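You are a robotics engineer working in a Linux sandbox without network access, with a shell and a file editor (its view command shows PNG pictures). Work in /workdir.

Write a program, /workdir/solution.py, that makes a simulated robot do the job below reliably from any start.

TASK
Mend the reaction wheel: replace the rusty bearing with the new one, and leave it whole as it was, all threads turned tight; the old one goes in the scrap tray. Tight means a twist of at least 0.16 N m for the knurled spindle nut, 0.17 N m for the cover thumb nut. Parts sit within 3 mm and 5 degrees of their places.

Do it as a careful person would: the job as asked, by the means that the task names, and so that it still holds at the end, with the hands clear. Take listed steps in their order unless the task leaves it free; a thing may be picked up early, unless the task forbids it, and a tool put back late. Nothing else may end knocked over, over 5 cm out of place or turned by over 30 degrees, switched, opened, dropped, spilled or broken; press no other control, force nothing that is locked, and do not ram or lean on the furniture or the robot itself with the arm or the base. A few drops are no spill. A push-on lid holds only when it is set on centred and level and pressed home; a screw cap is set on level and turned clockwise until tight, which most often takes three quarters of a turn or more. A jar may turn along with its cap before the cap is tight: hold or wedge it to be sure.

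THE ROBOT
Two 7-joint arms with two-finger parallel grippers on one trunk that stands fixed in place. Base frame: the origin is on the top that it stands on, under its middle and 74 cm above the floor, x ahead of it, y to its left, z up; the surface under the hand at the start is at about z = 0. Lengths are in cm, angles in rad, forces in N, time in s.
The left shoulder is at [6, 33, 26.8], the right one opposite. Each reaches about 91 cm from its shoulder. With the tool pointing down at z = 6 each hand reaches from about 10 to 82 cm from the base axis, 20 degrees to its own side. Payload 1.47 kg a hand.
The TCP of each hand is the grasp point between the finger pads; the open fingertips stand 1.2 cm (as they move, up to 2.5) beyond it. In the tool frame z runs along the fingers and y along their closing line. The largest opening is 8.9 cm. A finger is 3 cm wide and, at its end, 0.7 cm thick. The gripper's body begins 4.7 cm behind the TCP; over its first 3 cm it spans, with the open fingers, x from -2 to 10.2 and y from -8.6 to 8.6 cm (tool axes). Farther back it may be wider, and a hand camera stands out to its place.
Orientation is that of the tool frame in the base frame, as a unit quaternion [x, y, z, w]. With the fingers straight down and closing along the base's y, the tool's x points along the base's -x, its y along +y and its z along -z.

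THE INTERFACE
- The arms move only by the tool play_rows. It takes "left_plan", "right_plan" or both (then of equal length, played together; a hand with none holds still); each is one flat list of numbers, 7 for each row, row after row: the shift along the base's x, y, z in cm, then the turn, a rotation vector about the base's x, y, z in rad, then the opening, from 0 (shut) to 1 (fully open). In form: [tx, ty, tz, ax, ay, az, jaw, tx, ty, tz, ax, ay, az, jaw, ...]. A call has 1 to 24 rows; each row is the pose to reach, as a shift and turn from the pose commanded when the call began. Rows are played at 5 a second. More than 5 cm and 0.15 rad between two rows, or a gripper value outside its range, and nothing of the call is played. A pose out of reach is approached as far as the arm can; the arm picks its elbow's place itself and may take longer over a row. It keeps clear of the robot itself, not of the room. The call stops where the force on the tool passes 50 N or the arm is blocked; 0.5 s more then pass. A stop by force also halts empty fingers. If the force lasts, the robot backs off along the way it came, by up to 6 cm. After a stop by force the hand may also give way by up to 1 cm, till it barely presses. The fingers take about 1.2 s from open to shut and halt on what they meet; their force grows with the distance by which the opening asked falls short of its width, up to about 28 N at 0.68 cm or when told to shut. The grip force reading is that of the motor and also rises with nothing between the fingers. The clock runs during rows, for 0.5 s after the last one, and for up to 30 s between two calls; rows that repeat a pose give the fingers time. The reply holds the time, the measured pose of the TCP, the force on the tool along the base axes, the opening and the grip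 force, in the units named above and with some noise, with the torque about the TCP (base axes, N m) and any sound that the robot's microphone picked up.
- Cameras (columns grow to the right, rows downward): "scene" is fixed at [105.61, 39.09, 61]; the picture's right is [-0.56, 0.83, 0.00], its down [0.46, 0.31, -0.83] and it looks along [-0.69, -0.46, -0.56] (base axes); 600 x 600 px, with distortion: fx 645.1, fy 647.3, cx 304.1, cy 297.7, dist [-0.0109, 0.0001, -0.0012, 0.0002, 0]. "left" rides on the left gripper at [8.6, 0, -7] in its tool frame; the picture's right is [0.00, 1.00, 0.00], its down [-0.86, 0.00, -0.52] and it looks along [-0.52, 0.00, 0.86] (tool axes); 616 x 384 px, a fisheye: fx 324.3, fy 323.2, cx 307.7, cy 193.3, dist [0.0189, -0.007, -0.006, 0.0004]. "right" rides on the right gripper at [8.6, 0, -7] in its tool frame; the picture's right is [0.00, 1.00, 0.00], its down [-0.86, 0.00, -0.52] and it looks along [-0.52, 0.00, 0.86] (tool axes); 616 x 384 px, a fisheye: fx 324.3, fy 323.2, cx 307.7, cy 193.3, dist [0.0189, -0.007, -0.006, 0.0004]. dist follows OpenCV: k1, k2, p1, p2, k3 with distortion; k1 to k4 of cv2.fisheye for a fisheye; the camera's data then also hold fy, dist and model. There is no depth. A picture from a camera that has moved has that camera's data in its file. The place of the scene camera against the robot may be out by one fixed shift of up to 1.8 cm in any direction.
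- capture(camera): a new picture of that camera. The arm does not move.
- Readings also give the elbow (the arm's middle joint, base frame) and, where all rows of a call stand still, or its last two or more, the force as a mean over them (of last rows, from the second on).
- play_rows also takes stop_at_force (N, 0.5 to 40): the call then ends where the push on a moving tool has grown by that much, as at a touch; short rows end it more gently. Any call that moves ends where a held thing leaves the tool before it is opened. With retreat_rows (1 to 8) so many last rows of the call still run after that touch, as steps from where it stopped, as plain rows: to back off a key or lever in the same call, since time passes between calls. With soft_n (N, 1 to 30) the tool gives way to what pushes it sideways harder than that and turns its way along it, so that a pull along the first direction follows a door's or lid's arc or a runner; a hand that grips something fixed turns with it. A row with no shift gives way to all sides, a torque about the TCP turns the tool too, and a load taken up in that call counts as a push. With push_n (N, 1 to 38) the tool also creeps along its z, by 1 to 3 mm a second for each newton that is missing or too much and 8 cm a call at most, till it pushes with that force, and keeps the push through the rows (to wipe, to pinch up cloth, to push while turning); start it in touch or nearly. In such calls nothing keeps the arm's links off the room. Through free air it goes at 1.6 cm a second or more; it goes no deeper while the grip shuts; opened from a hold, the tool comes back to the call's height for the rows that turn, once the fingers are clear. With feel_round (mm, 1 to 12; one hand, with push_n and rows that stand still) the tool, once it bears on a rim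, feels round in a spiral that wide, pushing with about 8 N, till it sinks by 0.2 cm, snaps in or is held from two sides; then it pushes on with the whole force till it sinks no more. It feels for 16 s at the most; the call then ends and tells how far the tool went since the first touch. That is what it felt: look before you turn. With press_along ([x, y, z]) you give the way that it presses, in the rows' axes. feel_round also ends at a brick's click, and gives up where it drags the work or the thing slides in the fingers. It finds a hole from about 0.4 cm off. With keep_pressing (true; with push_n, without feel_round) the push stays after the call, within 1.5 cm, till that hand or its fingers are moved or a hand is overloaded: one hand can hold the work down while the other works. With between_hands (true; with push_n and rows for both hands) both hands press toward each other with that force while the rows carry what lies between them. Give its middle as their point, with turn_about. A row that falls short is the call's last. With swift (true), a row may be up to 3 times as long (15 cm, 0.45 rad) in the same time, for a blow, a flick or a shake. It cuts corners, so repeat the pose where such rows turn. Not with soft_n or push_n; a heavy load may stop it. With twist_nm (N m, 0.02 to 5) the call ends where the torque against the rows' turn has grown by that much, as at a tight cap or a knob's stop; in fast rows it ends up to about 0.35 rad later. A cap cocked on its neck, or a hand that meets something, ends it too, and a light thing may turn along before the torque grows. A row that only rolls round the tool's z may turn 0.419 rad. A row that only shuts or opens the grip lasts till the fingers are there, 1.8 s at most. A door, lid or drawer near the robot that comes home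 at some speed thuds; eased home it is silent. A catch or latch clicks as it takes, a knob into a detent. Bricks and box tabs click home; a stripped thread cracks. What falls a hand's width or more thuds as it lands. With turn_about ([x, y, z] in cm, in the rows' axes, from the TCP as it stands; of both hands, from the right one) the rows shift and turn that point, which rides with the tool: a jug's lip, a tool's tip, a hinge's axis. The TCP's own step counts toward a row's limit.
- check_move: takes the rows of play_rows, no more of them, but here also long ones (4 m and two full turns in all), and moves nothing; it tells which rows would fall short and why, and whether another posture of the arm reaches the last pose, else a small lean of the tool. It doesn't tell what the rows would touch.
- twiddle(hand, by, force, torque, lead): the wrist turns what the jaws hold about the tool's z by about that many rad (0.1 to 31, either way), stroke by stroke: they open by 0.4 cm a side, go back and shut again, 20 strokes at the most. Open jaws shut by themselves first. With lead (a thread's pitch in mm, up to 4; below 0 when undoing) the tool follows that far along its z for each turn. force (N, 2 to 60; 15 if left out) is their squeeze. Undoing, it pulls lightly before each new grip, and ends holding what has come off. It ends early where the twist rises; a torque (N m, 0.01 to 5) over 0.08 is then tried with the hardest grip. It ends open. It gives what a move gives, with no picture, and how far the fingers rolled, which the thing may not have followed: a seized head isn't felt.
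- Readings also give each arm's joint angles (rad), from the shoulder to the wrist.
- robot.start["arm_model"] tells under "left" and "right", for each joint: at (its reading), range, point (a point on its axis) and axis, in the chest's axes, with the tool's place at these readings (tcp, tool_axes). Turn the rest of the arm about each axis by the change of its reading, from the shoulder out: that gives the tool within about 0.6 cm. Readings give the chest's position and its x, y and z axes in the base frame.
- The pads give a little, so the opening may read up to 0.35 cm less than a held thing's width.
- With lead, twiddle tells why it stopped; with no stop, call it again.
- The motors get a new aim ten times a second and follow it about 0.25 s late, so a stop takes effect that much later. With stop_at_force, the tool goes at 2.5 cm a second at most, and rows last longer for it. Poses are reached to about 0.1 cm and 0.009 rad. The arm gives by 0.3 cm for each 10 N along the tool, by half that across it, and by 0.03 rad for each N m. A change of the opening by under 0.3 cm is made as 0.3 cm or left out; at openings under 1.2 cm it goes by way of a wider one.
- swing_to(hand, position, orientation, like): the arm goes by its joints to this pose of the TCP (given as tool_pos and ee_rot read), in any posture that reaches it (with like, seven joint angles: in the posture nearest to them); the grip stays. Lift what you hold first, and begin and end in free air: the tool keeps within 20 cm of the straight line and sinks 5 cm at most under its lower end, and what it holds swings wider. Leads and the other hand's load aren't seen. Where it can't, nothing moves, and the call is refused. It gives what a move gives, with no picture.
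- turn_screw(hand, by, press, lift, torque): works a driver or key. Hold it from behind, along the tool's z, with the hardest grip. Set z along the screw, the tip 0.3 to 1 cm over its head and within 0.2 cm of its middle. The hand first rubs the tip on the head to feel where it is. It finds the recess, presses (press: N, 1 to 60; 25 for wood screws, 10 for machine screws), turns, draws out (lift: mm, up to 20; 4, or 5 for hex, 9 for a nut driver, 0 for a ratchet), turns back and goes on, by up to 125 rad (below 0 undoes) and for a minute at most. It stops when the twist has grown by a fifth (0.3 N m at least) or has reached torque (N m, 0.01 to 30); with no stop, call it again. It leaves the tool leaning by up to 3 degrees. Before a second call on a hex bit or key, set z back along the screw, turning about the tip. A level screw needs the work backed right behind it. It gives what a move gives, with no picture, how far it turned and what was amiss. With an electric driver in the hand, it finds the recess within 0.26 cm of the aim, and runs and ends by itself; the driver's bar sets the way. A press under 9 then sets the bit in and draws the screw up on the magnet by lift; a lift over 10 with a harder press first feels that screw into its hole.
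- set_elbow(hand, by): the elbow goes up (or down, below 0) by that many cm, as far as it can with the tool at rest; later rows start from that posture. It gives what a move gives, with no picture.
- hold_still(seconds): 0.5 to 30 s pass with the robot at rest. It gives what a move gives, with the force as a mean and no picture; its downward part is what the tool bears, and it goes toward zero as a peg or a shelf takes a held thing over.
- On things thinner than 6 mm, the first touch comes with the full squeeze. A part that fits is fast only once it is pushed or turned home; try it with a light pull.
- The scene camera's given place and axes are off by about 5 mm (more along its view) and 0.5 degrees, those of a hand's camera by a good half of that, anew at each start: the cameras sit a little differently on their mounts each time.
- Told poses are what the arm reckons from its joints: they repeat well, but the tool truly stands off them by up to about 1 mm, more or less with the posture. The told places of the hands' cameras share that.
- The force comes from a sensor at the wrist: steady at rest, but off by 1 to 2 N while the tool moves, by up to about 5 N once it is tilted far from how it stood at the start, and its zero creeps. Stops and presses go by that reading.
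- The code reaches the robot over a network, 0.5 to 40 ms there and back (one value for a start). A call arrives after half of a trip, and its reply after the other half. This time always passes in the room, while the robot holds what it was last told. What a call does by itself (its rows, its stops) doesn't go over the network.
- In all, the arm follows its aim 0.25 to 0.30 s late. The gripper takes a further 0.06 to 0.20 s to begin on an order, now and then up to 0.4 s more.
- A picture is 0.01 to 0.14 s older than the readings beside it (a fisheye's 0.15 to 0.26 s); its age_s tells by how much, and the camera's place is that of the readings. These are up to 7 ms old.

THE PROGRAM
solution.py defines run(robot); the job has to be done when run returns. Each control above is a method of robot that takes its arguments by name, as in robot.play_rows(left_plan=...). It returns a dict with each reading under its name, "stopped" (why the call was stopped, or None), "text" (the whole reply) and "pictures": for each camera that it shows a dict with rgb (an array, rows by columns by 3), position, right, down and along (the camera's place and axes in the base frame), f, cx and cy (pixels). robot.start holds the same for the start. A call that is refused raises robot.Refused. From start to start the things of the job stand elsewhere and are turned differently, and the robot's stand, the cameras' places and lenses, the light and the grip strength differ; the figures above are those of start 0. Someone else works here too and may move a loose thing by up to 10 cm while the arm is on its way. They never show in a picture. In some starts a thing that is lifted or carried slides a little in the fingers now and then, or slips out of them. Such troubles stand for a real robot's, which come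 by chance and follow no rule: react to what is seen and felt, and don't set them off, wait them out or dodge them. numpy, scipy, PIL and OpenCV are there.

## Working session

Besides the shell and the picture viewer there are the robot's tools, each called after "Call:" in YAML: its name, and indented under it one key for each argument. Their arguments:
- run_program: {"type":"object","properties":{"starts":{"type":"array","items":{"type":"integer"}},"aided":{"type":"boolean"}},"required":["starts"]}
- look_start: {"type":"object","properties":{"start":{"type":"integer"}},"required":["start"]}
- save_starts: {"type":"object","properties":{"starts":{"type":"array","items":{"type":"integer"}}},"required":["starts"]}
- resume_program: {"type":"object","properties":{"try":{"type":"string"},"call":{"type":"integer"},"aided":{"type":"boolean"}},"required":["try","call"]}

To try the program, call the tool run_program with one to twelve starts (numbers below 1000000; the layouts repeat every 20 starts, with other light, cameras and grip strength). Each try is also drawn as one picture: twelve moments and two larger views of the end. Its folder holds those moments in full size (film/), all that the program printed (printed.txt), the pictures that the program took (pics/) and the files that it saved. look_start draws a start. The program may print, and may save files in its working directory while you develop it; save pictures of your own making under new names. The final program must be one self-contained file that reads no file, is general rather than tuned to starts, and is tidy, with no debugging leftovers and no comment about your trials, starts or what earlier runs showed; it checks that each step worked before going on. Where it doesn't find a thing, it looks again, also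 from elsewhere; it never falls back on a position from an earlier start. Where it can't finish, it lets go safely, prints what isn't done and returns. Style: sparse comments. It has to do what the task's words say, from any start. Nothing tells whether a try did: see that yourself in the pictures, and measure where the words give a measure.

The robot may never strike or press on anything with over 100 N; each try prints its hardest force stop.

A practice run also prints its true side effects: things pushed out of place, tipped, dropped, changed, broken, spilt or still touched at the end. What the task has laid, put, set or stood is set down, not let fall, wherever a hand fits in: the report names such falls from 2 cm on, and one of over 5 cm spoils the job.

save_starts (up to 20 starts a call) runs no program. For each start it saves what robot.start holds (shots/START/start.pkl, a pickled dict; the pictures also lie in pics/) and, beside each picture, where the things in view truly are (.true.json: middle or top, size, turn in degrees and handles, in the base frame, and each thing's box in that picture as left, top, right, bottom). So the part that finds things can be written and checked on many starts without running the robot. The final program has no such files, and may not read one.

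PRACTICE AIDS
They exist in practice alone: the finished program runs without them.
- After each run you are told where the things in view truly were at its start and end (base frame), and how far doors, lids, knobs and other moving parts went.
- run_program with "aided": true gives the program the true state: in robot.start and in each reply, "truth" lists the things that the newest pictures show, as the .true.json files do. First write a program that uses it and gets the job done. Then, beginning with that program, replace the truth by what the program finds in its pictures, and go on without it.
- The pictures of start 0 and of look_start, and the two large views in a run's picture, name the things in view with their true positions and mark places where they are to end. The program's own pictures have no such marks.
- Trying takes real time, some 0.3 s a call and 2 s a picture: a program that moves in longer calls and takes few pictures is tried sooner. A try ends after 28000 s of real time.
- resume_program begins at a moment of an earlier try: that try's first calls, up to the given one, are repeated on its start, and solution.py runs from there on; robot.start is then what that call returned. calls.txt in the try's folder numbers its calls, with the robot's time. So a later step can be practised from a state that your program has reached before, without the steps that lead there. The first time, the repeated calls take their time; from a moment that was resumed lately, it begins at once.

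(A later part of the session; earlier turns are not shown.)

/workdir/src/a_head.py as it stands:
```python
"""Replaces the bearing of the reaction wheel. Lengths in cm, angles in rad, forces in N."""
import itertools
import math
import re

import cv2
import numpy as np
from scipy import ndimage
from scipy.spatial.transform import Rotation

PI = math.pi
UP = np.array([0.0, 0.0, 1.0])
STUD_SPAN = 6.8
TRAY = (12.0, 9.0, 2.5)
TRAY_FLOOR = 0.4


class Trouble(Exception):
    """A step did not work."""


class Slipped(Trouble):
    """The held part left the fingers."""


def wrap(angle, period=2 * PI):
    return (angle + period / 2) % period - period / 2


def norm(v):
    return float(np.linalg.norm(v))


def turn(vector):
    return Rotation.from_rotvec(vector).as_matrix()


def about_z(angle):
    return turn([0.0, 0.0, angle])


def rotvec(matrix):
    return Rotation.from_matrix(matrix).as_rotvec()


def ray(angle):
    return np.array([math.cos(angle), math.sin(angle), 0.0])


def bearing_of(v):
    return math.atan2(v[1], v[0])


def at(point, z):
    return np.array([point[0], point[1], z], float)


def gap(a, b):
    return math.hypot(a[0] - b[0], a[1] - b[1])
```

```bash
cd /workdir; cat src/g_job.py
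```

```text
HOVER = 7.0
ROLL_LIMIT = 2.3
TIGHT_TWISTS = (0.27, 0.23, 0.2)


class Job:
    def __init__(self, robot):
        self.robot = robot
        self.arms = [Arm(robot, "left"), Arm(robot, "right")]
        self.arm = self.main = self.arms[0]
        self.thumb_nuts = [ThumbNut(), ThumbNut()]
        self.cover, self.spindle_nut, self.flywheel = Cover(), SpindleNut(), Flywheel()
        self.old, self.new = OldBearing(), NewBearing()
        self.stack = [*self.thumb_nuts, self.cover, self.spindle_nut, self.flywheel, self.old]
        self.room = Room([*self.stack, self.new])
        self.table = self.table_room = None
        self.taken_spots, self.lost = [], set()

    # Moving about

    def look(self):
        shot = self.arm.look()
        shot.screen = self.room.leaflet
        return shot

    def travel(self, goal, without=()):
        self.arm.raise_elbow()
        rows = self.room.route(self.arm, goal, without)
        if rows is None:
            raise Trouble(f"no clear way for the {self.arm.name} arm to {goal.place.round()}")
        self.arm.play(rows + [goal])

    def use(self, arm):
        """Makes this the working arm and takes the other one out of its way."""
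        if arm is not self.arm:
            self.travel(self.parked(self.arm))
            self.arm = arm

    @staticmethod
    def parked(arm):
        return arm.polar(30, 0.7 * arm.side, 38)

    def reachable(self, arm, pose):
        """Asks the robot whether the arm can come down to the pose."""
        high = arm.polar(np.clip(gap(pose.place, arm.shoulder), 28, 50), arm.azimuth(pose.place), 30)
        rows = arm.pose.raised(3).toward(high, 12, 0.6, arm.shoulder) if gap(arm.pose.place, pose.place) > 25 else []
        before = rows[-1] if rows else arm.pose
        return arm.can_follow(rows + before.toward(pose.raised(HOVER), 12, 0.6, arm.shoulder) + [pose])

    def best_pose(self, options, width, without=(), least=0.3):
        """The cheapest of the (cost, arm, pose) options that has room and is in reach."""
        ranked = []
        for cost, arm, pose in options:
            if arm.in_range(pose) and arm.in_range(pose.raised(HOVER)):
                room = self.room.clearances(arm, [pose, pose.raised(3), pose.raised(HOVER)], width, without).min()
                roll = abs(pose.heading - arm.azimuth(pose.place))
                if room > least and roll < ROLL_LIMIT:
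                    ranked.append((cost + 0.4 * roll - min(room, 2.5), arm, pose))
        failed = []
        for _, arm, pose in sorted(ranked, key=lambda r: r[0]):
            if any(a is arm and abs(p.heading - pose.heading) < 0.5 and abs(p.lean - pose.lean) < 0.1
                   and gap(p.place, pose.place) < 2 for a, p in failed):
                continue
            if self.reachable(arm, pose):
                return arm, pose
            failed.append((arm, pose))
            if len(failed) > 12:
                break
        raise Trouble("no way to get the hand there")

    def views_over(self, point, z, rolls, reach=52):
        """Pictures from above a point, with the hand rolled several ways."""
        arm, shots = self.arm, []
        radius = np.clip(gap(point, arm.shoulder), 22, reach)
        for roll in sorted(rolls, reverse=arm.roll > 0):
            pose = arm.polar(radius, arm.azimuth(point), z, roll)
            if self.room.clearances(arm, [pose], arm.opening)[0] > 1.0:
                try:
                    self.travel(pose)
                except Slipped:
                    raise
                except Trouble:
                    continue
                shots.append(self.look())
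        return shots

    # Getting to know the bench

    def sweep(self, radius, azimuth):
        """Both hands look round from high up."""
        shots = []
        play_together(self.robot, {a: a.pose.toward(a.pose.at_height(36)) for a in self.arms})
        senses = {a: math.copysign(1, a.roll) for a in self.arms}
        for i, roll in enumerate((2.3, 0.77, -0.77, -2.3)):
            goals = {a: a.polar(radius, azimuth * a.side, 36, roll * senses[a]) for a in self.arms}
            play_together(self.robot, {a: a.pose.toward(goal, 4, 0.4 if i else 0.13, a.shoulder) + [goal]
                                       for a, goal in goals.items()})
            shots += [a.look() for a in self.arms]
        return shots

    def survey(self):
        room, shots = self.room, []
        for radius, azimuth in ((28, -0.3), (46, -0.2), (32, 0.9)):
            shots += self.sweep(radius, azimuth)
            found = spot_wheel(shots)
            if found:
                break
        else:
            raise Trouble("the wheel was not found")
        self.place_wheel(*found)
        backs = [room.wheel_yaw + s * PI / 2 + d for s in EITHER for d in np.arange(-0.56, 0.57, 0.08)]
        room.leaflet = Leaflet.spot(shots, room.wheel, backs)
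        self.note_loose_things(shots)

        self.arm = self.main = max(self.arms, key=self.merit)
        idle = next(a for a in self.arms if a is not self.main)
        idle.play(idle.pose.toward(self.parked(idle), pivot=idle.shoulder))
        high = self.views_over(room.wheel, 34, (-2.2, -0.75, 0.75, 2.2), 48)
        for shot in shots + high:
            shot.screen = None
        room.leaflet = (Leaflet.spot(shots + high, room.wheel, backs)
                        or Leaflet.spot(shots + high, room.wheel, np.arange(0, 2 * PI, 0.08)))
        self.calibrate(high)
        self.note_loose_things(shots + high)
        self.map_table(shots + high)
        if room.tray is None:
            self.find_tray()
        if self.new.place is None:
            self.search(self.new)

    def place_wheel(self, centre, yaw):
        self.room.wheel, self.room.wheel_yaw = at(centre, 0), yaw
        for part in self.room.parts:
            part.seat = at(centre, part.seat_z)
        for nut, side in zip(self.thumb_nuts, EITHER):
            nut.seat = nut.seat + side * STUD_SPAN * ray(yaw)
        for part in self.stack:
            part.place, part.axes, part.seated = part.seat, about_z(yaw), True

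    def note_loose_things(self, shots):
        room = self.room
        for shot in shots:
            shot.screen = room.leaflet
        room.tray, room.tray_yaw = spot_tray(shots, room.wheel, 55) or (None, 0.0)
        plate = room.wheel_blocks()[0]
        rings = [at(xy, 0) for xy, score in spot_blue_rings(shots, room.wheel, 55) if score > 0.3]
        self.new.place = next((p for p in rings if plate.distance(p) > 1.0), None)

    def map_table(self, shots):
        """For each point of the table, how far bare top reaches round it."""
        self.table = Patch(self.room.wheel, 50, 0.5)
        room = ndimage.distance_transform_edt(np.pad(bare_table(shots, self.table, self.room.wheel), 1))[1:-1, 1:-1]
        room *= self.table.step
        regions, _ = ndimage.label(room > 2.5)
        beside_wheel = np.unique(regions[(self.table.away(self.room.wheel) < 17) & (regions > 0)])
        self.table_room = room * np.isin(regions, beside_wheel)

    def free_rolls(self, arm, place, width, swivel=0.0):
        """The widest run of headings at which the hand has room at this place on the wheel."""
        headings = arm.azimuth(place) - swivel + np.linspace(-ROLL_LIMIT, ROLL_LIMIT, 47)
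        poses = [Pose(place, h) for h in headings]
        free = np.minimum(*(self.room.clearances(arm, [p.raised(z) for p in poses], width, ["wheel"]) for z in (0, 4))) > 0.7
        runs, count = ndimage.label(free & arm.in_range(poses[0]) & arm.in_range(poses[0].raised(HOVER)))
        if not count:
            return headings[23], headings[23]
        run = headings[runs == np.bincount(runs)[1:].argmax() + 1]
        return run[0], run[-1]

    def merit(self, arm):
        """How well an arm is placed for the job."""
        sites = [nut.seat + nut.grip * UP for nut in (*self.thumb_nuts, self.spindle_nut)]
        strokes = [np.ptp(self.free_rolls(arm, site, 4.0)) for site in sites]
        radii = [gap(site, arm.shoulder) for site in sites]
        errands = [arm.in_range(Pose(at(p, 3), 0)) for p in (self.room.tray, self.new.place) if p is not None]
        return (3 * min(min(strokes), 2.5) + 0.3 * sum(strokes) + 0.7 * sum(errands)
                - 0.15 * max(0, 27 - min(radii)) - 0.1 * max(0, max(radii) - 50))

    def calibrate(self, high):
        """Fits the wheel's pose and the camera's mount together, from all sides and two distances."""
        room, arm = self.room, self.arm
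        fit = Fit(high, WHEEL, room.wheel, about_z(room.wheel_yaw), [1, 1, 0.5, 0, 0, 0.1], (8, 6, 4, 3, 2)) if high else None
        if fit and fit.support > 0.25:
            self.place_wheel(fit.place, fit.yaw)
        shots = list(high)
        for heights in ((12.5, 16, 12.5, 16), (15, 13, 19, 13), (20, 14, 14, 20)):
            for roll, z in zip(sorted((-2.2, -0.75, 0.75, 2.2), reverse=arm.roll > 0), heights):
                shots += self.views_over(room.wheel, z, [roll], 66)
            if len(shots) < len(high) + 2:
                continue
            fit = Fit(shots, WHEEL, room.wheel, about_z(room.wheel_yaw),
                      [1, 1, 0.01, 0, 0, 0.1] + [0.3] * 3 + [0.005] * 3, (12, 9, 6, 4, 3, 2, 1.5))
            if fit.support > 0.35:
                arm.mount[:], arm.calibrated = fit.mount, True
                self.place_wheel(fit.place, fit.yaw)
                return
        raise Trouble("the wheel could not be measured")

    # Finding loose things

    def sight(self, part, shots, near, span, bases=(0.0,), tilt=0.0):
        """Looks for the part in the shots and notes where it is."""
        others = [p for p in self.room.parts if p is not part and p.place is not None and p not in self.lost
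                  and not p.seated and p.radius < 2]

        def allowed(place):
            on_wheel = self.room.wheel_blocks()[0].distance(at(place, 0)) < 0
            return (place[2] > 0.6) == on_wheel and all(gap(place, p.place) > 1.8 for p in others)

        lift = 0.05 if self.arm.calibrated and len(bases) == 1 else 0.3
        fit = find_part(shots, part, near, span, bases, allowed, tilt, lift)
        if fit:
            part.place, part.axes = fit.place, fit.axes
            self.lost.discard(part)
            part.seated = gap(fit.place, part.seat) < 0.4 and fit.place[2] < part.entry_z - 0.1
        return fit

    def search(self, part):
        """Looks for a part from ever more places."""
        room = self.room
        self.lost.add(part)
        near = room.wheel if part.place is None else part.place
        part.place = None
        self.open_hand(Arm.OPEN)
        for point, z, span in ((near, 18, 16), (near, 28, 28), (room.wheel, 30, 45), (self.arm.polar(30, 0, 0).place, 30, 40)):
            shots = self.views_over(point, z, (-1.9, 0, 1.9), 64 if z < 20 else 54)
            if not shots:
                continue
            if self.sight(part, shots, point, span):
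                return
            if gap(point, room.wheel) < span and self.sight(part, shots, room.wheel, 10, np.arange(1, 8.6, 0.5), 0.15):
                return
        raise Trouble(f"the {part.name} was not found")

    def find_tray(self):
        room = self.room
        near = room.wheel if room.tray is None else room.tray
        for point, z, span in ((near, 26, 25), (room.wheel, 33, 55), (self.arm.polar(30, 0, 0).place, 33, 50)):
            shots = self.views_over(point, z, (-1.9, 0, 1.9))
            found = shots and spot_tray(shots, point, span)
            if found:
                room.tray, room.tray_yaw = found
                return
        raise Trouble("the scrap tray was not found")

    # Picking up and laying down

    def open_hand(self, opening):
        if abs(self.arm.opening - opening) > 0.05:
            self.arm.set_opening(opening)

    def grasps(self, part, arms):
        """(cost, arm, pose) for the ways to take hold of a part."""
        for arm in arms:
            azimuth = arm.azimuth(part.place)
            headings = [(0.0, azimuth + roll) for roll in np.arange(-2.1, 2.2, 0.3)]
            if part.keyed:
                ears = azimuth + wrap(bearing_of(part.axes[:, 0]) - azimuth, PI)
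                headings = [(3.0, h) for _, h in headings] + [(0.0, ears + k * PI) for k in (-1, 0, 1)]
            for (cost, heading), lean in itertools.product(headings, (0, 0.2, 0.35, 0.5, 0.7, -0.2)):
                if not lean or not part.seated and abs(heading - azimuth) < 1.0:
                    yield cost + 4 * bool(lean) + 4 * abs(lean) + 8 * (arm is not self.main), arm, self.grasp(part, heading, lean)

    @staticmethod
    def grasp(part, heading, lean):
        """The pose that holds the part's axis between the pads, with the fingertips as low as when upright."""
        tip = finger_reach(part.width)
        rise = part.grip - tip + tip * math.cos(lean) + 1.4 * abs(math.sin(lean))
        back = (rise - part.height + 0.4) * math.tan(lean)
        return Pose(part.place + rise * UP - back * ray(heading), heading, lean)

    def pick_up(self, part, arms=None):
        opening = part.width + (1.2 if part.seated else 2.2)
        without = [part, "wheel"] if part.place[2] > 0.6 else [part]
        for _ in range(4):
            arm, pose = self.best_pose(self.grasps(part, arms or self.arms), opening, without)
            self.use(arm)
            self.travel(pose.raised(HOVER))
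            if part.place[2] > 0.6:
                break
            self.open_hand(max(opening, 7.0))
            believed, ears = part.place, bearing_of(part.axes[:, 0])
            shot = self.look()
            if not (self.sight(part, [shot], believed, 1.5, [believed[2]]) or self.sight(part, [shot], believed, 13)):
                self.search(part)
                without = [part, "wheel"] if part.place[2] > 0.6 else [part]
                continue
            part.place[2] = believed[2] if gap(part.place, believed) < 1.5 else 0.0
            swing = wrap(bearing_of(part.axes[:, 0]) - ears, PI) * part.keyed
            if gap(part.place, believed) < 1.2 and abs(swing) < 0.15:
                pose = self.grasp(part, pose.heading + swing, pose.lean)
                break
        else:
            raise Trouble(f"the {part.name} does not stay where it is seen")
        self.open_hand(opening)
        self.come_down(pose, part)
        self.close_on(part)
        self.lift(part)

    def come_down(self, pose, part):
        """Brings the open fingers down round a part."""
        arm = self.arm
        arm.settle(pose.raised(part.height + finger_reach(arm.opening) - part.grip + 0.8), 0.06)
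        if arm.feel_to(pose.place[2], 7, 0.45):
            arm.feel_to(arm.pose.place[2] + 3, 20, 0.5)
            if not part.seated:
                self.lost.add(part)
            raise Trouble(f"the fingers met something at the {part.name}")

    def close_on(self, part):
        arm = self.arm
        arm.play([arm.pose] * 2, [0, 0])
        if abs(arm.width - part.width) > 0.35:
< truncated lines 313-400 >
...part.axes = spot.copy(), about_z(bearing_of(arm.axes @ arm.load.axes[:, 0]))
        self.let_go(spread)

    def let_go(self, spread):
        arm = self.arm
        arm.load = None
        arm.set_opening(min(arm.width + spread, Arm.OPEN))
        arm.play([arm.pose.raised(z) for z in (0.6, 2, 4, HOVER - 1, HOVER, HOVER, HOVER)])

    def hold(self, part):
        """Gets the part into a hand, from wherever it is."""
        if self.arm.load:
            return
        if part in self.lost:
            self.search(part)
        if part.seated and part.pitch:
            self.use(self.main)
            self.unscrew(part)
        else:
            self.pick_up(part)

    def scrap(self, part):
        """Lays the part in the tray."""
        room = self.room
        self.hold(part)
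        arm, load = self.arm, self.arm.load
        for _ in range(4):
            try:
                _, pose = self.best_pose(self.tray_poses(arm, load), part.width + 0.9, least=0.2)
            except Trouble:
                other = next(a for a in self.arms if a is not arm)
                self.put_aside(part, self.arms)
                self.pick_up(part, [other])
                arm, load = self.arm, self.arm.load
                continue
            self.travel(pose.raised(HOVER + 3 * arm.in_range(pose.raised(HOVER + 3))))
            believed, believed_yaw = room.tray, room.tray_yaw
            found = spot_tray([self.look()], believed, 14)
            if not found:
                self.find_tray()
                continue
            room.tray, room.tray_yaw = found
            if gap(room.tray, believed) < 1.5 and abs(wrap(room.tray_yaw - believed_yaw, PI)) < 0.2:
                break
        else:
            raise Trouble("the tray cannot be reached")
        _, pose = self.best_pose(self.tray_poses(arm, load), part.width + 0.9, least=0.1)
        spot = at(pose.place + pose.axes @ load.offset, TRAY_FLOOR)
        self.travel(pose.raised(4.0))
        self.lay_down(pose, spot, 0.9)
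        self.check_tray(part, [self.look()])

    def tray_poses(self, arm, load):
        for x, y, roll, lean in itertools.product((0, -2.5, 2.5), (0, -1, 1), np.arange(-2.1, 2.2, 0.3), (0, 0.2, 0.35, 0.5, -0.2)):
            spot = self.room.tray + about_z(self.room.tray_yaw) @ (x, y, TRAY_FLOOR + load.part.radius * abs(math.sin(lean)))
            if not lean or abs(roll) < 0.7:
                yield 0.3 * abs(x) + abs(y) + 8 * abs(lean), arm, load.pose_for(spot, arm.azimuth(spot) + roll, load.lean + lean)

    def check_tray(self, part, shots):
        room = self.room
        for again in (False, True):
            shots = self.views_over(room.tray, 17, (-1.2, 1.2), 64) if again else shots
            if shots:
                room.tray, room.tray_yaw = spot_tray(shots, room.tray, 14) or (room.tray, room.tray_yaw)
                if self.sight(part, shots, room.tray, 6, [TRAY_FLOOR]) and room.in_tray(part.place):
                    return
        self.lost.add(part)
        raise Trouble(f"the {part.name} is not in the tray")

    # Threads

    def over_thread(self, nut, z):
        """Goes over a nut's thread. Returns the headings between which the hand can roll there."""
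        arm, site, width = self.arm, at(nut.seat, z), nut.width + 1.0
        low, high = self.free_rolls(arm, site, width)
        options = [(abs(h - (low + high) / 2), arm, Pose(site, h)) for h in np.linspace(low, high, 9)]
        _, middle = self.best_pose(options, width, ["wheel"])
        self.travel(middle.raised(4.0), [nut])
        low, high = self.free_rolls(arm, site, width, arm.roll - middle.heading + arm.azimuth(site))
        ends = []
        for end in (low, high):
            tries = np.linspace(end, middle.heading, 6)[:-1]
            ends.append(next((h for h in tries if arm.can_follow([middle] + middle.toward(middle.rolled_to(h), swing=0.3))),
                             middle.heading))
        if ends[1] - ends[0] < 0.6:
            raise Trouble(f"no room to turn the {nut.name}")
        return ends

    def stroke(self, nut, heading, step=0.4):
        """Rows that roll the hand to a heading and follow the thread's pitch."""
        pose = self.arm.pose
        end = Pose(pose.place + nut.pitch * (heading - pose.heading) / (2 * PI) * UP, heading)
        return pose.toward(end, swing=step)

    def roll_back(self, nut, heading):
        """Opens the fingers and rolls back on the thread's axis. Returns the force reading of the free hand."""
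        arm = self.arm
        pose = Pose(at(nut.seat, nut.place[2] + nut.grip), arm.pose.heading)
        rows = [pose, pose] + pose.toward(pose.rolled_to(heading), swing=0.4)
        arm.play(rows + rows[-1:] * 2, [arm.opening] + [nut.width + 0.9] * (len(rows) + 1))
        return arm.force

    def held_down(self, rows, free_force):
        """Plays the rows with shut fingers, then pulls a little: is the nut still on its thread?"""
        pulled = rows[-1].raised(0.3)
        self.arm.play(rows + [pulled] * 4, [0] * (len(rows) + 4))
        return self.arm.force[2] - free_force[2] < -1.7

    def unscrew(self, nut):
        arm = self.arm
        self.open_hand(nut.width + 1.2)
        low, high = self.over_thread(nut, nut.place[2] + nut.grip)
        arm.play([arm.pose] + arm.pose.toward(arm.pose.rolled_to(low), swing=0.4))
        self.come_down(Pose(nut.place + nut.grip * UP, low), nut)
        free_force = arm.rest()
        for _ in range(math.ceil(80 / (high - low))):
            rows = [arm.pose] + self.stroke(nut, high)
            held = self.held_down(rows, free_force)
            if abs(arm.width - nut.width) > 0.35:
                self.open_hand(nut.width + 1.2)
                self.lost.add(nut)
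                raise Trouble(f"the fingers missed the {nut.name}")
            nut.place = at(nut.seat, min(rows[-1].place[2] - nut.grip, nut.start_z))
            if not held and not arm.feel_to(arm.pose.place[2] + 0.8, 5, 0.2):
                nut.place = at(nut.seat, arm.place[2] - nut.grip)
                self.note_load(nut)
                return self.lift(nut)
            free_force = self.roll_back(nut, low)
        raise Trouble(f"the {nut.name} does not come off")

    def feel_for_hole(self, force):
        arm = self.arm
        arm.play([arm.pose] * 2, push_n=force, feel_round=4)

    def underside(self):
        return (self.arm.place + self.arm.axes @ self.arm.load.offset)[2]

    def start_thread(self, nut):
        """Sets the held nut on its thread and turns it until it has caught. Returns the stroke's headings."""
        arm, load = self.arm, self.arm.load
        low, high = self.over_thread(nut, nut.entry_z + load.offset[2] - 1.0)
        arm.play(arm.pose.toward(arm.pose.rolled_to(high), swing=0.13) + [arm.pose.rolled_to(high)] * 2)
        self.confirm_load()
        for attempt in range(4):
            arm.settle(load.pose_for(at(nut.seat, nut.entry_z + 0.4), high))
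            free_force = arm.force
            arm.feel_to(nut.start_z + load.offset[2] - 0.4, 3, 0.13)
            if attempt or self.underside() > nut.start_z + 0.3:
                self.feel_for_hole(6)
            if self.underside() < nut.start_z + 0.3:
                pose = Pose(arm.pose.place, arm.pose.heading)
                arm.play([pose] + pose.toward(pose.rolled_to(low), swing=0.3), push_n=4, twist_nm=0.12)
                depth = self.underside()
                if self.held_down([arm.pose], free_force):
                    nut.place, nut.seated, arm.load = at(nut.seat, min(depth, nut.start_z)), True, None
                    return low, high
            arm.go(arm.pose.at_height(nut.entry_z + load.offset[2] + 0.6), 0.7)
            arm.play(arm.pose.toward(Pose(arm.pose.place, high), swing=0.13))
        raise Trouble(f"the {nut.name} does not catch its thread")

    def screw_on(self, nut):
        arm = self.arm
        if arm.load:
            low, high = self.start_thread(nut)
        else:
            self.open_hand(nut.width + 1.2)
            low, high = self.over_thread(nut, nut.place[2] + nut.grip)
            self.come_down(Pose(at(nut.seat, nut.place[2] + nut.grip), arm.pose.heading), nut)
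        for _ in range(math.ceil(80 / (high - low))):
            self.roll_back(nut, high)
            self.regrip(nut)
            seated = arm.play(self.stroke(nut, low), twist_nm=0.1)
            nut.place = at(nut.seat, max(nut.place[2] - nut.pitch * (high - arm.pose.heading) / (2 * PI), nut.seat_z))
            if seated and self.tighten(nut, low, high):
                self.let_go(1.2)
                return
        raise Trouble(f"the {nut.name} does not get tight")

    def regrip(self, nut):
        self.arm.play([self.arm.pose] * 2, [0, 0])
        if abs(self.arm.width - nut.width) > 0.35:
            self.open_hand(nut.width + 1.2)
            self.lost.add(nut)
            raise Trouble(f"the fingers missed the {nut.name}")

    def tighten(self, nut, low, high):
        """Turns slowly from a fresh grip until the nut has twice withstood more than the twist asked for."""
        arm, stood = self.arm, 0
        middle = min((low + high) / 2 + 0.6, high)
        for twist in np.repeat(TIGHT_TWISTS, 2):
            self.roll_back(nut, middle)
            self.regrip(nut)
            stood += arm.play(self.stroke(nut, max(middle - 0.9, low), 0.04), twist_nm=float(twist))
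            if stood == 2:
                return True
        return bool(stood)

    # Putting the wheel together

    def confirm_load(self):
        """Before an insertion: a part that sits badly in the fingers is laid down to be taken afresh."""
        load = self.arm.load
        seen = self.check_load()
        if not seen or abs(load.lean) > 0.06 or abs(load.offset[0]) > 0.3:
            self.put_aside(load.part)
            raise Trouble(f"the {load.part.name} shifted in the fingers")

    def slide_on(self, part):
        arm, load = self.arm, self.arm.load
        azimuth, above = arm.azimuth(part.seat), at(part.seat, part.entry_z + 2.0)
        headings = azimuth + np.arange(-2.1, 2.2, 0.3)
        if part.keyed:
            headings = azimuth + wrap(load.heading_for(self.room.wheel_yaw) - azimuth, PI) + PI * np.array([-1, 0, 1])
        _, pose = self.best_pose([(0, arm, load.pose_for(part.seat, h)) for h in headings], part.width + 1.2, ["wheel"])
        self.travel(load.pose_for(above, pose.heading))
        self.confirm_load()
        heading = pose.heading + part.keyed * wrap(load.heading_for(self.room.wheel_yaw) - pose.heading, PI)
        for attempt in range(2):
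            arm.go(load.pose_for(at(part.seat, part.entry_z + 1.2), heading))
            arm.settle(load.pose_for(at(part.seat, part.entry_z + 0.4), heading))
            for _ in range(4):
                arm.feel_to(arm.pose.place[2] - self.underside() + part.seat_z - 0.5, 4, 0.2)
                if self.underside() < part.seat_z + 0.3:
                    part.place, part.axes, part.seated = part.seat, about_z(self.room.wheel_yaw), True
                    return self.let_go(1.2)
                self.feel_for_hole(7)
            part.place = at(part.seat, self.underside())
            self.lift(part)
            self.confirm_load()
        self.put_aside(part)
        raise Trouble(f"the {part.name} does not go down")

    def check_seat(self, part):
        """Measures the part's height on its axis."""
        for again in (False, True):
            shots = self.views_over(part.seat, part.seat_z + part.grip + HOVER + 2, (-1.2, 1.2), 66) if again else [self.look()]
            fits = [Fit(shots, part.shape, part.seat + z * UP, part.axes, [0.04, 0.04, 0.2, 0, 0, 0.02 * part.keyed], (3, 2, 1.5))
                    for z in np.arange(0, part.entry_z - part.seat_z + 0.3, 0.3) if shots]
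            fit = max(fits, key=lambda f: f.support - 0.03 * f.place[2], default=None)
            if fit and fit.support > 0.35 and abs(fit.place[2] - part.seat_z) < 0.25:
                return
        if fit and fit.support > 0.35:
            part.place = at(part.seat, fit.place[2])
            self.put_aside(part)
        else:
            self.lost.add(part)
        raise Trouble(f"the {part.name} does not sit right")

    def put_on(self, part):
        if part in self.lost and not self.arm.load:
            self.search(part)
        if not part.seated:
            self.hold(part)
            if self.arm is not self.main or abs(self.arm.load.lean) > 0.06:
                self.put_aside(part)
                self.hold(part)
                if self.arm is not self.main or abs(self.arm.load.lean) > 0.06:
                    raise Trouble(f"the {part.name} is not held upright")
        self.use(self.main)
        if part.pitch:
            self.screw_on(part)
        elif self.arm.load:
            self.slide_on(part)
        self.check_seat(part)

    # The whole job

    def back_off(self):
        """After trouble: gets the hand into free air, leaving a part that is stuck where it is."""
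        arm = self.arm
        if arm.load and arm.pose.place[2] < 13 and arm.feel_to(13, 14, 0.4):
            self.lost.add(arm.load.part)
            arm.load.part.place, arm.load = at(arm.place, 0), None
        if not arm.load:
            self.open_hand(min(arm.width + 1.0, Arm.OPEN) if arm.opening == 0 else arm.opening)
            if arm.pose.place[2] < 13:
                arm.feel_to(13, 14, 0.5)

    def persist(self, step, part):
        for _ in range(7):
            try:
                return step(part)
            except Trouble as trouble:
                print(f"{trouble}; trying again")
                if isinstance(trouble, Slipped):
                    self.lost.add(part)
                self.back_off()
        raise Trouble(f"giving up on the {part.name}")

    def steps(self):
        off = [(f"take off the {p.name}", self.put_aside, p) for p in self.stack[:-1]]
        on = [(f"fit the {p.name}", self.put_on, p) for p in [self.new, *self.stack[-2::-1]]]
        return off + [("lay the rusty bearing in the tray", self.scrap, self.old)] + on

    def withdraw(self):
        """Sets down what is held and takes the hand clear."""
        arm = self.arm
        for action in (self.back_off, lambda: arm.load and self.put_aside(arm.load.part),
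                       lambda: arm.load and (arm.feel_to(2.4, 5, 0.4), self.let_go(1.2)),
                       lambda: self.travel(self.parked(arm))):
            try:
                action()
            except (Trouble, self.robot.Refused) as trouble:
                print(trouble)


def run(robot):
    job = Job(robot)
    steps = job.steps()
    try:
        job.survey()
        while steps:
            job.persist(*steps[0][1:])
            steps.pop(0)
    except (Trouble, robot.Refused) as trouble:
        print(f"Stopped: {trouble}. Not done: {'; '.join(name for name, _, _ in steps)}.")
    job.withdraw()
    if not steps:
        print("The wheel is mended and the rusty bearing lies in the tray.")
```

```bash
cd /workdir; sed -n 305,405p src/g_job.py; cat vd.py dev.py mont.py; cat survey2.py; ls runs; cat shots/0/pics/*scene.true.json | head -80
```

```text
            if not part.seated:
                self.lost.add(part)
            raise Trouble(f"the fingers met something at the {part.name}")

    def close_on(self, part):
        arm = self.arm
        arm.play([arm.pose] * 2, [0, 0])
        if abs(arm.width - part.width) > 0.35:
            arm.set_opening(part.width + 1.5)
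            self.lost.add(part)
            raise Trouble(f"the fingers missed the {part.name}")
        self.note_load(part)

    def note_load(self, part):
        load = self.arm.load = Load(part, self.arm)
        load.offset[1] = 0.0

    def lift(self, part):
        """Draws the held part straight up, off its pin if it sits on one."""
        arm = self.arm
        on_wheel = part.place[2] > 0.6
        top = arm.pose.place[2] + (part.entry_z + 0.6 - part.place[2] if on_wheel else 0)
        for _ in range(5):
            if arm.pose.place[2] > top - 0.05 or not arm.feel_to(top, 14, 0.4):
                break
            self.give_way()
        else:
            raise Trouble(f"the {part.name} sticks")
        part.seated = False
        arm.go(arm.pose.raised(1.6 if on_wheel else 5.0), 1.7)

    def give_way(self):
        """Moves sideways with whatever pushes on the held part."""
        arm = self.arm
        shift = np.clip(0.015 * at(arm.rest(), 0), -0.15, 0.15)
        arm.go(Pose(arm.pose.place + shift, arm.pose.heading, arm.pose.lean))

    def check_load(self):
        """Measures how far the held part has slid down the fingers. Returns whether it was seen."""
        arm, load = self.arm, self.arm.load
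        shot = self.look()
        place, axes = arm.place + arm.axes @ load.offset, arm.axes @ load.axes
        wide = load.part.radius > 2
        leeway = [0.1, 0.1, 0.4, 0.03, 0.03, 0.05 * load.part.keyed] if wide else [0.015, 0.015, 0.3, 0, 0, 0]
        fits = [Fit([shot], load.part.shape, place - slide * UP, axes, leeway, (6, 4, 3, 2, 1.5) if wide else (4, 3, 2, 1.5))
                for slide in (0, -0.25, 0.25, 0.5, 0.75, 1.0)]
        fit = max(fits, key=lambda f: f.support - 0.05 * norm(f.place - place))
        if fit.support < 0.35:
            return False
        if norm(fit.place - place) > 0.2 or norm(rotvec(fit.axes @ axes.T)) > 0.025:
            load.note(arm, fit.place, fit.axes)
        return True

    def free_spots(self, part, arms):
        """Places on bare table for a part, the roomiest and nearest first."""
        room, points = self.room, self.table.points(0.0)
        space = np.min([o.distance(points) for o in room.obstacles([part])], axis=0)
        for spot in self.taken_spots:
            space = np.minimum(space, self.table.away(spot) - 4)
        space = np.minimum(space, self.table_room) - part.radius
        score = np.minimum(space, 7.0) - 0.12 * self.table.away(room.wheel) - 50 * (space < 1.5)
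        for arm in arms:
            radius = self.table.away(arm.shoulder)
            score = score - 0.5 * np.maximum(np.abs(radius - 43) - 15, 0) - 50 * (np.abs(radius - 44) > 22)
        for tall in ROBOT_BLOCKS + [room.leaflet] * bool(room.leaflet):
            score = score - 0.4 * np.maximum(13 - tall.distance(points + 10 * UP), 0)
        return [at(xy, 0) for xy, _ in self.table.peaks(score, 5, 6, -20)]

    def put_aside(self, part, arms=None):
        """Lays a part on a free bit of table that the given arms can reach."""
        self.hold(part)
        arm, load = self.arm, self.arm.load
        options = [(0.7 * rank, arm, load.pose_for(spot, arm.azimuth(spot) + roll))
                   for rank, spot in enumerate(self.free_spots(part, arms or {arm, self.main}))
                   for roll in np.arange(-1.8, 1.9, 0.3)]
        _, pose = self.best_pose(options, part.width + 2.2)
        spot = at(pose.place + pose.axes @ load.offset, 0)
        self.travel(pose.raised(5.0))
        self.check_load()
        self.lay_down(load.pose_for(spot, pose.heading), spot, 1.6)
        self.sight(part, [self.look()], spot, 2.0)
        part.place[2] = 0.0

    def lay_down(self, pose, spot, spread):
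        arm, part = self.arm, self.arm.load.part
        arm.go(pose.at_height(arm.pose.place[2]))
        early = arm.feel_to(pose.place[2] + 0.7, 5, 0.45)
        if early and arm.pose.place[2] > pose.place[2] + 1.1:
            arm.go(pose.raised(5.0), 2)
            self.taken_spots.append(spot)
            raise Trouble(f"something lies where the {part.name} was to go")
        if not arm.feel_to(pose.place[2] - 0.8, 3.5, 0.17):
            arm.go(pose.raised(5.0), 2)
            self.taken_spots.append(spot)
            raise Trouble(f"nothing bears the {part.name} there")
        part.place, part.axes = spot.copy(), about_z(bearing_of(arm.axes @ arm.load.axes[:, 0]))
        self.let_go(spread)

    def let_go(self, spread):
        arm = self.arm
        arm.load = None
# offline helpers for vision work
import glob, json, os, sys, time, pickle
for _f in sorted(glob.glob('/workdir/src/[a-d]_*.py')): exec(compile(open(_f).read(),_f,'exec'))
from PIL import Image, ImageDraw
np.set_printoptions(precision=3,suppress=True,linewidth=170)
_o=pickle.load(open('/workdir/shots/0/start.pkl','rb')); _p=_o['pictures']['left']
_Rt=Rotation.from_quat(_o['left_ee_rot']).as_matrix()
CAM_AX=np.array([[0,1,0],[-0.8572,0,-0.515],[-0.515,0,0.8572]]); CAM_P=np.round((np.array(_p['position'])-_o['left_tool_pos'])@_Rt,2)
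def shot(path,mount=None,width=8.88):
    d=json.load(open(path.replace('.png','.json'))); d['rgb']=np.array(Image.open(path).convert('RGB'))
    A=np.array([d['right'],d['down'],d['along']]); Rt=A.T@CAM_AX
    s=Shot(d,np.array(d['position'])-Rt@CAM_P,Rt,width,np.zeros(6) if mount is None else mount); s.path=path
    return s
def draw(s,things=(),mask=False,scale=2,crop=None,text=''):
    im=s.rgb.copy()
    if mask:
        X,Y=np.meshgrid(np.arange(-60,60,0.25),np.arange(-60,60,0.25)); P=np.stack([X+s.eye[0],Y+s.eye[1],0*X+s.eye[2]-30],-1)
        uv=s.project(P); ok=s.shows(P,uv); ins=(uv[...,0]>4)&(uv[...,0]<610)&(uv[...,1]>4)&(uv[...,1]<379)
        q=uv[ins&~ok].round().astype(int); im[q[:,1],q[:,0],1]=160
    im=Image.fromarray(im).resize((616*scale,384*scale),Image.BICUBIC); D=ImageDraw.Draw(im); allp=[]
    for shape,place,axes in things:
        loc,w=shape.edges((s.eye-place)@axes); P=place+loc@axes.T; uv=s.project(P); ok=s.shows(P,uv)
        for u,v in (uv[ok]+0.5)*scale: D.ellipse([u-1,v-1,u+0.5,v+0.5],fill=(0,255,0)); allp.append((u,v))
    if crop and allp:
        c=(np.min(allp,0)+np.max(allp,0))/2; im=im.crop((int(c[0]-crop/2),int(c[1]-crop/2),int(c[0]+crop/2),int(c[1]+crop/2)))
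    ImageDraw.Draw(im).text((3,3),text or '/'.join(s.path.split('/')[-3::2]),fill=(255,255,0))
    return im
def sheet(ims,cols=3,out='/workdir/v/a.png'):
    w=max(i.width for i in ims);h=max(i.height for i in ims); W=Image.new('RGB',(w*cols,h*((len(ims)+cols-1)//cols)))
    for k,i in enumerate(ims): W.paste(i,((k%cols)*w,(k//cols)*h))
    W.save(out)
def surveys():
    for d in sorted(glob.glob('/workdir/runs/01[45]_start*'),key=lambda d:int(d.split('start')[-1])):
        T=json.load(open(d+'/truth.json')); T.setdefault('scrap tray',[dict(centre=[*T['scrap'][0]['top'][:2],1.3],yaw=T['scrap'][0]['yaw'])] if 'scrap' in T else [dict(centre=[76,-8.7,1.3],yaw=0)]); T.setdefault('leaflet',[dict(centre=[-19.1,-4,13.3],yaw=90)]); M={'left':np.zeros(6),'right':np.zeros(6)}
        F=[f for f in sorted(glob.glob(d+'/pics/*t.png'))]
        S=[shot(f,M[f.split('_')[-1][:-4]]) for f in F]
        yield int(d.split('start')[-1]),T,S[:10],S[10:]
import os, sys, time
import numpy as np
from scipy.spatial.transform import Rotation as Rot
np.set_printoptions(precision=2,suppress=True)
DOWN = Rot.from_quat([0,1,0,0])
def ori(yaw): return Rot.from_rotvec([0,0,yaw])*DOWN
STD={'time_s','chest position','chest axes','truth','pictures','text','stopped'}
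class H:
    quiet=False
    def __init__(s, robot, hand, jaw=None):
        s.r=robot; s.h=hand; s.last=robot.start; s.sync(robot.start)
        s.jaw=robot.start[hand+'_grip_width']/8.88 if jaw is None else jaw
        s.jaw=min(1,s.jaw)
    def sync(s,o):
        s.p=np.array(o[s.h+'_tool_pos']); s.R=Rot.from_quat(o[s.h+'_ee_rot'])
    def yaw(s,o=None):
        R=s.R if o is None else Rot.from_quat(o[s.h+'_ee_rot'])
        return (R*DOWN.inv()).as_rotvec()
    def rep(s,tag,o,t):
        h=s.h; s.last=o
        extra={k:v for k,v in o.items() if k not in STD and not k.startswith(('left_','right_')) and 'joints allow' not in k}
        if s.quiet and not o['stopped']: return
        print(tag,o['time_s'],*o[h+'_tool_pos'],'yaw %.2f'%s.yaw(o)[2],'F',*o[h+'_wrist_force'],'Tz',o[h+'_wrist_torque'][2],'w',o[h+'_grip_width'],'j7 %.2f'%o[h+'_joint angles'][6],'el',*np.round(o[h+'_elbow']).astype(int),(o['stopped'] or '')[:70],{k[:30]:str(v)[:200] for k,v in extra.items() if not k.startswith('stop')} or '')
    def rows(s,rows,**kw):
        t=time.time()
        o=s.r.play_rows(**{s.h+'_plan':[float(x) for r in rows for x in r]},**kw)
        r=rows[-1]; s.p=s.p+np.array(r[:3]); s.R=Rot.from_rotvec(r[3:6])*s.R; s.jaw=r[6]
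        if o['stopped'] or 'push_n' in kw or 'soft_n' in kw: s.sync(o)
        if 'out of reach' in o['text']: s.rep('rows',o,t); raise RuntimeError('reach')
        s.rep('rows',o,t); return o
    def go(s,p=None,R=None,jaw=None,step=4.0,hold=0,astep=0.14,**kw):
        p=s.p if p is None else np.array(p,float); R=s.R if R is None else R
        jaw=s.jaw if jaw is None else jaw
        d=p-s.p; w=(R*s.R.inv()).as_rotvec()
        n=max(1,int(np.ceil(max(np.linalg.norm(d)/step,np.linalg.norm(w)/astep))))
        rows=[list(d*(i+1)/n)+list(w*(i+1)/n)+[jaw] for i in range(n)]
        rows+= [rows[-1]]*hold
        return s.rows(rows,**kw)
    def up(s,dz,**kw): return s.go(s.p+[0,0,dz],**kw)
    def roll(s,a,dz=0,astep=0.41,**kw):
        n=int(np.ceil(abs(a)/astep))
        return s.rows([[0,0,dz*(i+1)/n,0,0,a*(i+1)/n,s.jaw] for i in range(n)],**kw)
    def grip(s,w): return s.go(jaw=w/8.88)
    def twiddle(s,**kw):
        t=time.time(); o=s.r.twiddle(hand=s.h,**kw); s.sync(o); s.rep('twiddle',o,t); return o
    def look(s,names=(),cam=None):
        o=s.r.capture(camera=cam or s.h)
        for t in o.get('truth',[]):
            if names=='all' or any(n in t['name'] for n in names): print('    ',t['name'],t.get('centre',t.get('top')),t['size'],t['yaw'],t.get('tilt'),{k:v for k,v in t.items() if k not in('name','centre','top','size','yaw','tilt','foot_top_z')} or '')
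        return o

def unscrew(L,stroke,w,name,n=14):
    for k in range(n):
        L.quiet=True
        L.grip(0)
        L.roll(stroke,dz=0.1*stroke/6.283)
        L.quiet=False
        o=L.up(0.2,hold=2)
        L.quiet=True
        if k%2: L.look([name])
        if o[L.h+'_wrist_force'][2]>-1.5:
            L.quiet=False
            return True
        L.up(-0.2)
        L.grip(w)
        L.roll(-stroke)
    L.quiet=False

def T(L,name,cam=None):
    o=L.look([name],cam=cam)
    return [np.array(t['centre']) for t in o['truth'] if name in t['name']]
def fine(L,p,n=3,tol=0.03):
    q=L.quiet; L.quiet=True
    p=np.array(p,float)
    o=L.go(p,hold=1)
    for i in range(n):
        e=p-np.array(o[L.h+'_tool_pos'])
        print('   err',e)
        if np.abs(e[:2]).max()<tol: break
        o=L.go(L.p+e*0.8,hold=1)
    L.quiet=q
import sys,glob
from PIL import Image, ImageDraw
def mont(files,out,cols=2,scale=1.0,crop=None):
    ims=[Image.open(f).convert('RGB') for f in files]
    if crop: ims=[i.crop(crop) for i in ims]
    ims=[i.resize((int(i.width*scale),int(i.height*scale)),Image.LANCZOS) for i in ims]
    w=max(i.width for i in ims);h=max(i.height for i in ims)
    W=Image.new('RGB',(w*cols,h*((len(ims)+cols-1)//cols)))
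    for k,i in enumerate(ims):
        W.paste(i,((k%cols)*w,(k//cols)*h)); ImageDraw.Draw(W).text(((k%cols)*w+3,(k//cols)*h+3),files[k].split('/')[-1],fill=(255,255,0))
    W.save(out)
if __name__=='__main__':
    import argparse
    p=argparse.ArgumentParser();p.add_argument('files',nargs='+');p.add_argument('-c',type=int,default=2);p.add_argument('-s',type=float,default=1.0);p.add_argument('-o',default='v/a.png');p.add_argument('--crop',default=None)
    a=p.parse_args(); mont(a.files,a.o,a.c,a.s,tuple(map(int,a.crop.split(','))) if a.crop else None)
import sys; sys.path.insert(0,'/workdir')
exec(open('/workdir/src/a_head.py').read())
import time, json
FLIP=np.diag([1.,-1,-1])
class A:
    def __init__(s,robot,h):
        s.r=robot; s.h=h; s.side=1 if h=='left' else -1; s.sh=np.array([6,33.*s.side,26.8]); o=robot.start
        s.p=np.array(o[h+'_tool_pos']); R=Rotation.from_quat(o[h+'_ee_rot']).as_matrix()
        g=s.az(s.p)+s.side*o[h+'_joint angles'][6]; s.psi=g+wrap(bearing_of(R[:,0])-g); s.jaw=1.
    def az(s,p): return bearing_of(p-s.sh)
    def polar(s,r,a,z): return at(s.sh+r*ray(a),z)
    def path(s,p,phi,n=None,p0=None,psi0=None):
        p0=s.p if p0 is None else p0; psi0=s.psi if psi0 is None else psi0
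        a=np.array([gap(p0,s.sh),s.az(p0),p0[2],psi0]); b=np.array([gap(p,s.sh),s.az(p),p[2],s.az(p)+phi])
        L=math.hypot(math.hypot(b[0]-a[0],b[2]-a[2]),max(a[0],b[0])*(b[1]-a[1]))
        n=n or max(1,int(np.ceil(max(L/4,abs(b[3]-a[3])/(0.14 if L>0.01 else 0.4)))))
        return [(s.polar(*q[:3]),q[3]) for q in (a+(b-a)*(i+1)/n for i in range(n))]
    def rows(s,P): return [float(x) for p,psi in P for x in (*(p-s.p),0,0,psi-s.psi,s.jaw)]
def play(robot,plans):
    n=len(list(plans.values())[0])
    for i in range(0,n,24):
        o=robot.play_rows(**{a.h+'_plan':a.rows(P[i:i+24]) for a,P in plans.items()})
        for a,P in plans.items(): a.p,a.psi=P[i:i+24][-1]
        if o['stopped'] or 'out of reach' in o['text']: print('!!',o['text'].split('chest axes')[-1][60:]); raise SystemExit
    return o
def both(robot,T):
    n=max(len(a.path(*t)) for a,t in T.items())
    return play(robot,{a:a.path(*t,n=n) for a,t in T.items()})
def run(robot):
    L,R=A(robot,'left'),A(robot,'right'); tr={}
    def see(h):
        o=robot.capture(camera=h)
        for t in o['truth']: tr.setdefault(t['name'],{})[tuple(t.get('centre',t.get('top')))]=t
    for t in robot.start['truth']: tr.setdefault(t['name'],{})[tuple(t.get('centre',t.get('top')))]=t
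    sg={a:np.sign(a.psi-a.az(a.p)) for a in (L,R)}
    both(robot,{a:(at(a.p,max(a.p[2],33)),a.psi-a.az(a.p)) for a in (L,R)})
    for phi in (2.36,0.79,-0.79,-2.36):
        o=both(robot,{a:(a.polar(28,-0.3*a.side,36),phi*sg[a]) for a in (L,R)})
        see('left'); see('right')
    c=np.array(list(tr['domed wheel cover'])[0])
    a=min((L,R),key=lambda a:abs(gap(c,a.sh)-41)); b=R if a is L else L
    both(robot,{a:(a.polar(28,0,36),0),b:(b.polar(34,0.9*b.side,38),0)})
    play(robot,{a:a.path(at(c,33),-2.0)})
    try:
        for phi,z in ((-2.2,24),(-2.2,12.5),(-0.75,16),(0.75,12.5),(2.2,16)):
            play(robot,{a:a.path(a.p,phi)})
            P=a.path(at(c,z),phi); o=play(robot,{a:P+P[-1:]}); see(a.h)
            print(a.h,np.round(o[a.h+'_elbow']),o[a.h+'_joint angles'][6],round(phi,2))
        o=play(robot,{a:a.path(at(c,30),0)})
        print('err',np.round(np.array(o[a.h+'_tool_pos'])-a.p,2))
    finally:
        json.dump({k:list(v.values()) for k,v in tr.items()},open('truth.json','w'))
002_start7
003_start12
004_start12
005_start12
006_start12
007_start12
008_start12
009_start12
010_start12
011_start12
012_start12
013_start12
013_start35
013_start52
014_start1
014_start13
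014_start2
014_start3
014_start7
014_start9
015_start0
015_start10
015_start11
015_start14
015_start15
015_start16
015_start17
015_start18
015_start4
015_start5
015_start6
015_start8
{"time_s": 0.0, "things": [{"name": "new bearing", "centre": [66.8, 2.5, 0.7], "size": [3.2, 3.2, 1.4], "yaw": -43.0, "tilt": 0, "foot_top_z": [0.0, 1.4], "box": [222, 462, 249, 490]}, {"name": "domed wheel cover", "centre": [55.5, 3.7, 6.9], "size": [15.8, 10.8, 3.3], "yaw": -180.0, "tilt": 0, "foot_top_z": [5.2, 8.5], "box": [252, 366, 339, 440]}, {"name": "cover thumb nut", "centre": [62.3, 3.7, 6.6], "size": [2.4, 2.4, 2.0], "yaw": -180.0, "tilt": 0, "foot_top_z": [5.6, 7.6], "box": [254, 410, 275, 432]}, {"name": "cover thumb nut", "centre": [48.7, 3.7, 6.6], "size": [2.4, 2.4, 2.0], "yaw": -180.0, "tilt": 0, "foot_top_z": [5.6, 7.6], "box": [316, 351, 335, 371]}, {"name": "scrap", "top": [29.2, -13.7, 0.4], "size": [11.4, 8.4], "yaw": -144.0}, {"name": "scrap tray", "centre": [29.2, -13.7, 1.3], "size": [12.0, 9.0, 2.5], "yaw": -144.0, "tilt": 0, "foot_top_z": [0.0, 2.5], "box": [275, 264, 329, 314]}, {"name": "leaflet", "centre": [65.1, -21.0, 13.3], "size": [42.0, 19.3, 26.5], "yaw": -167.0, "tilt": 0, "foot_top_z": [0.0, 26.5], "box": [-2, 158, 241, 540]}]}
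```

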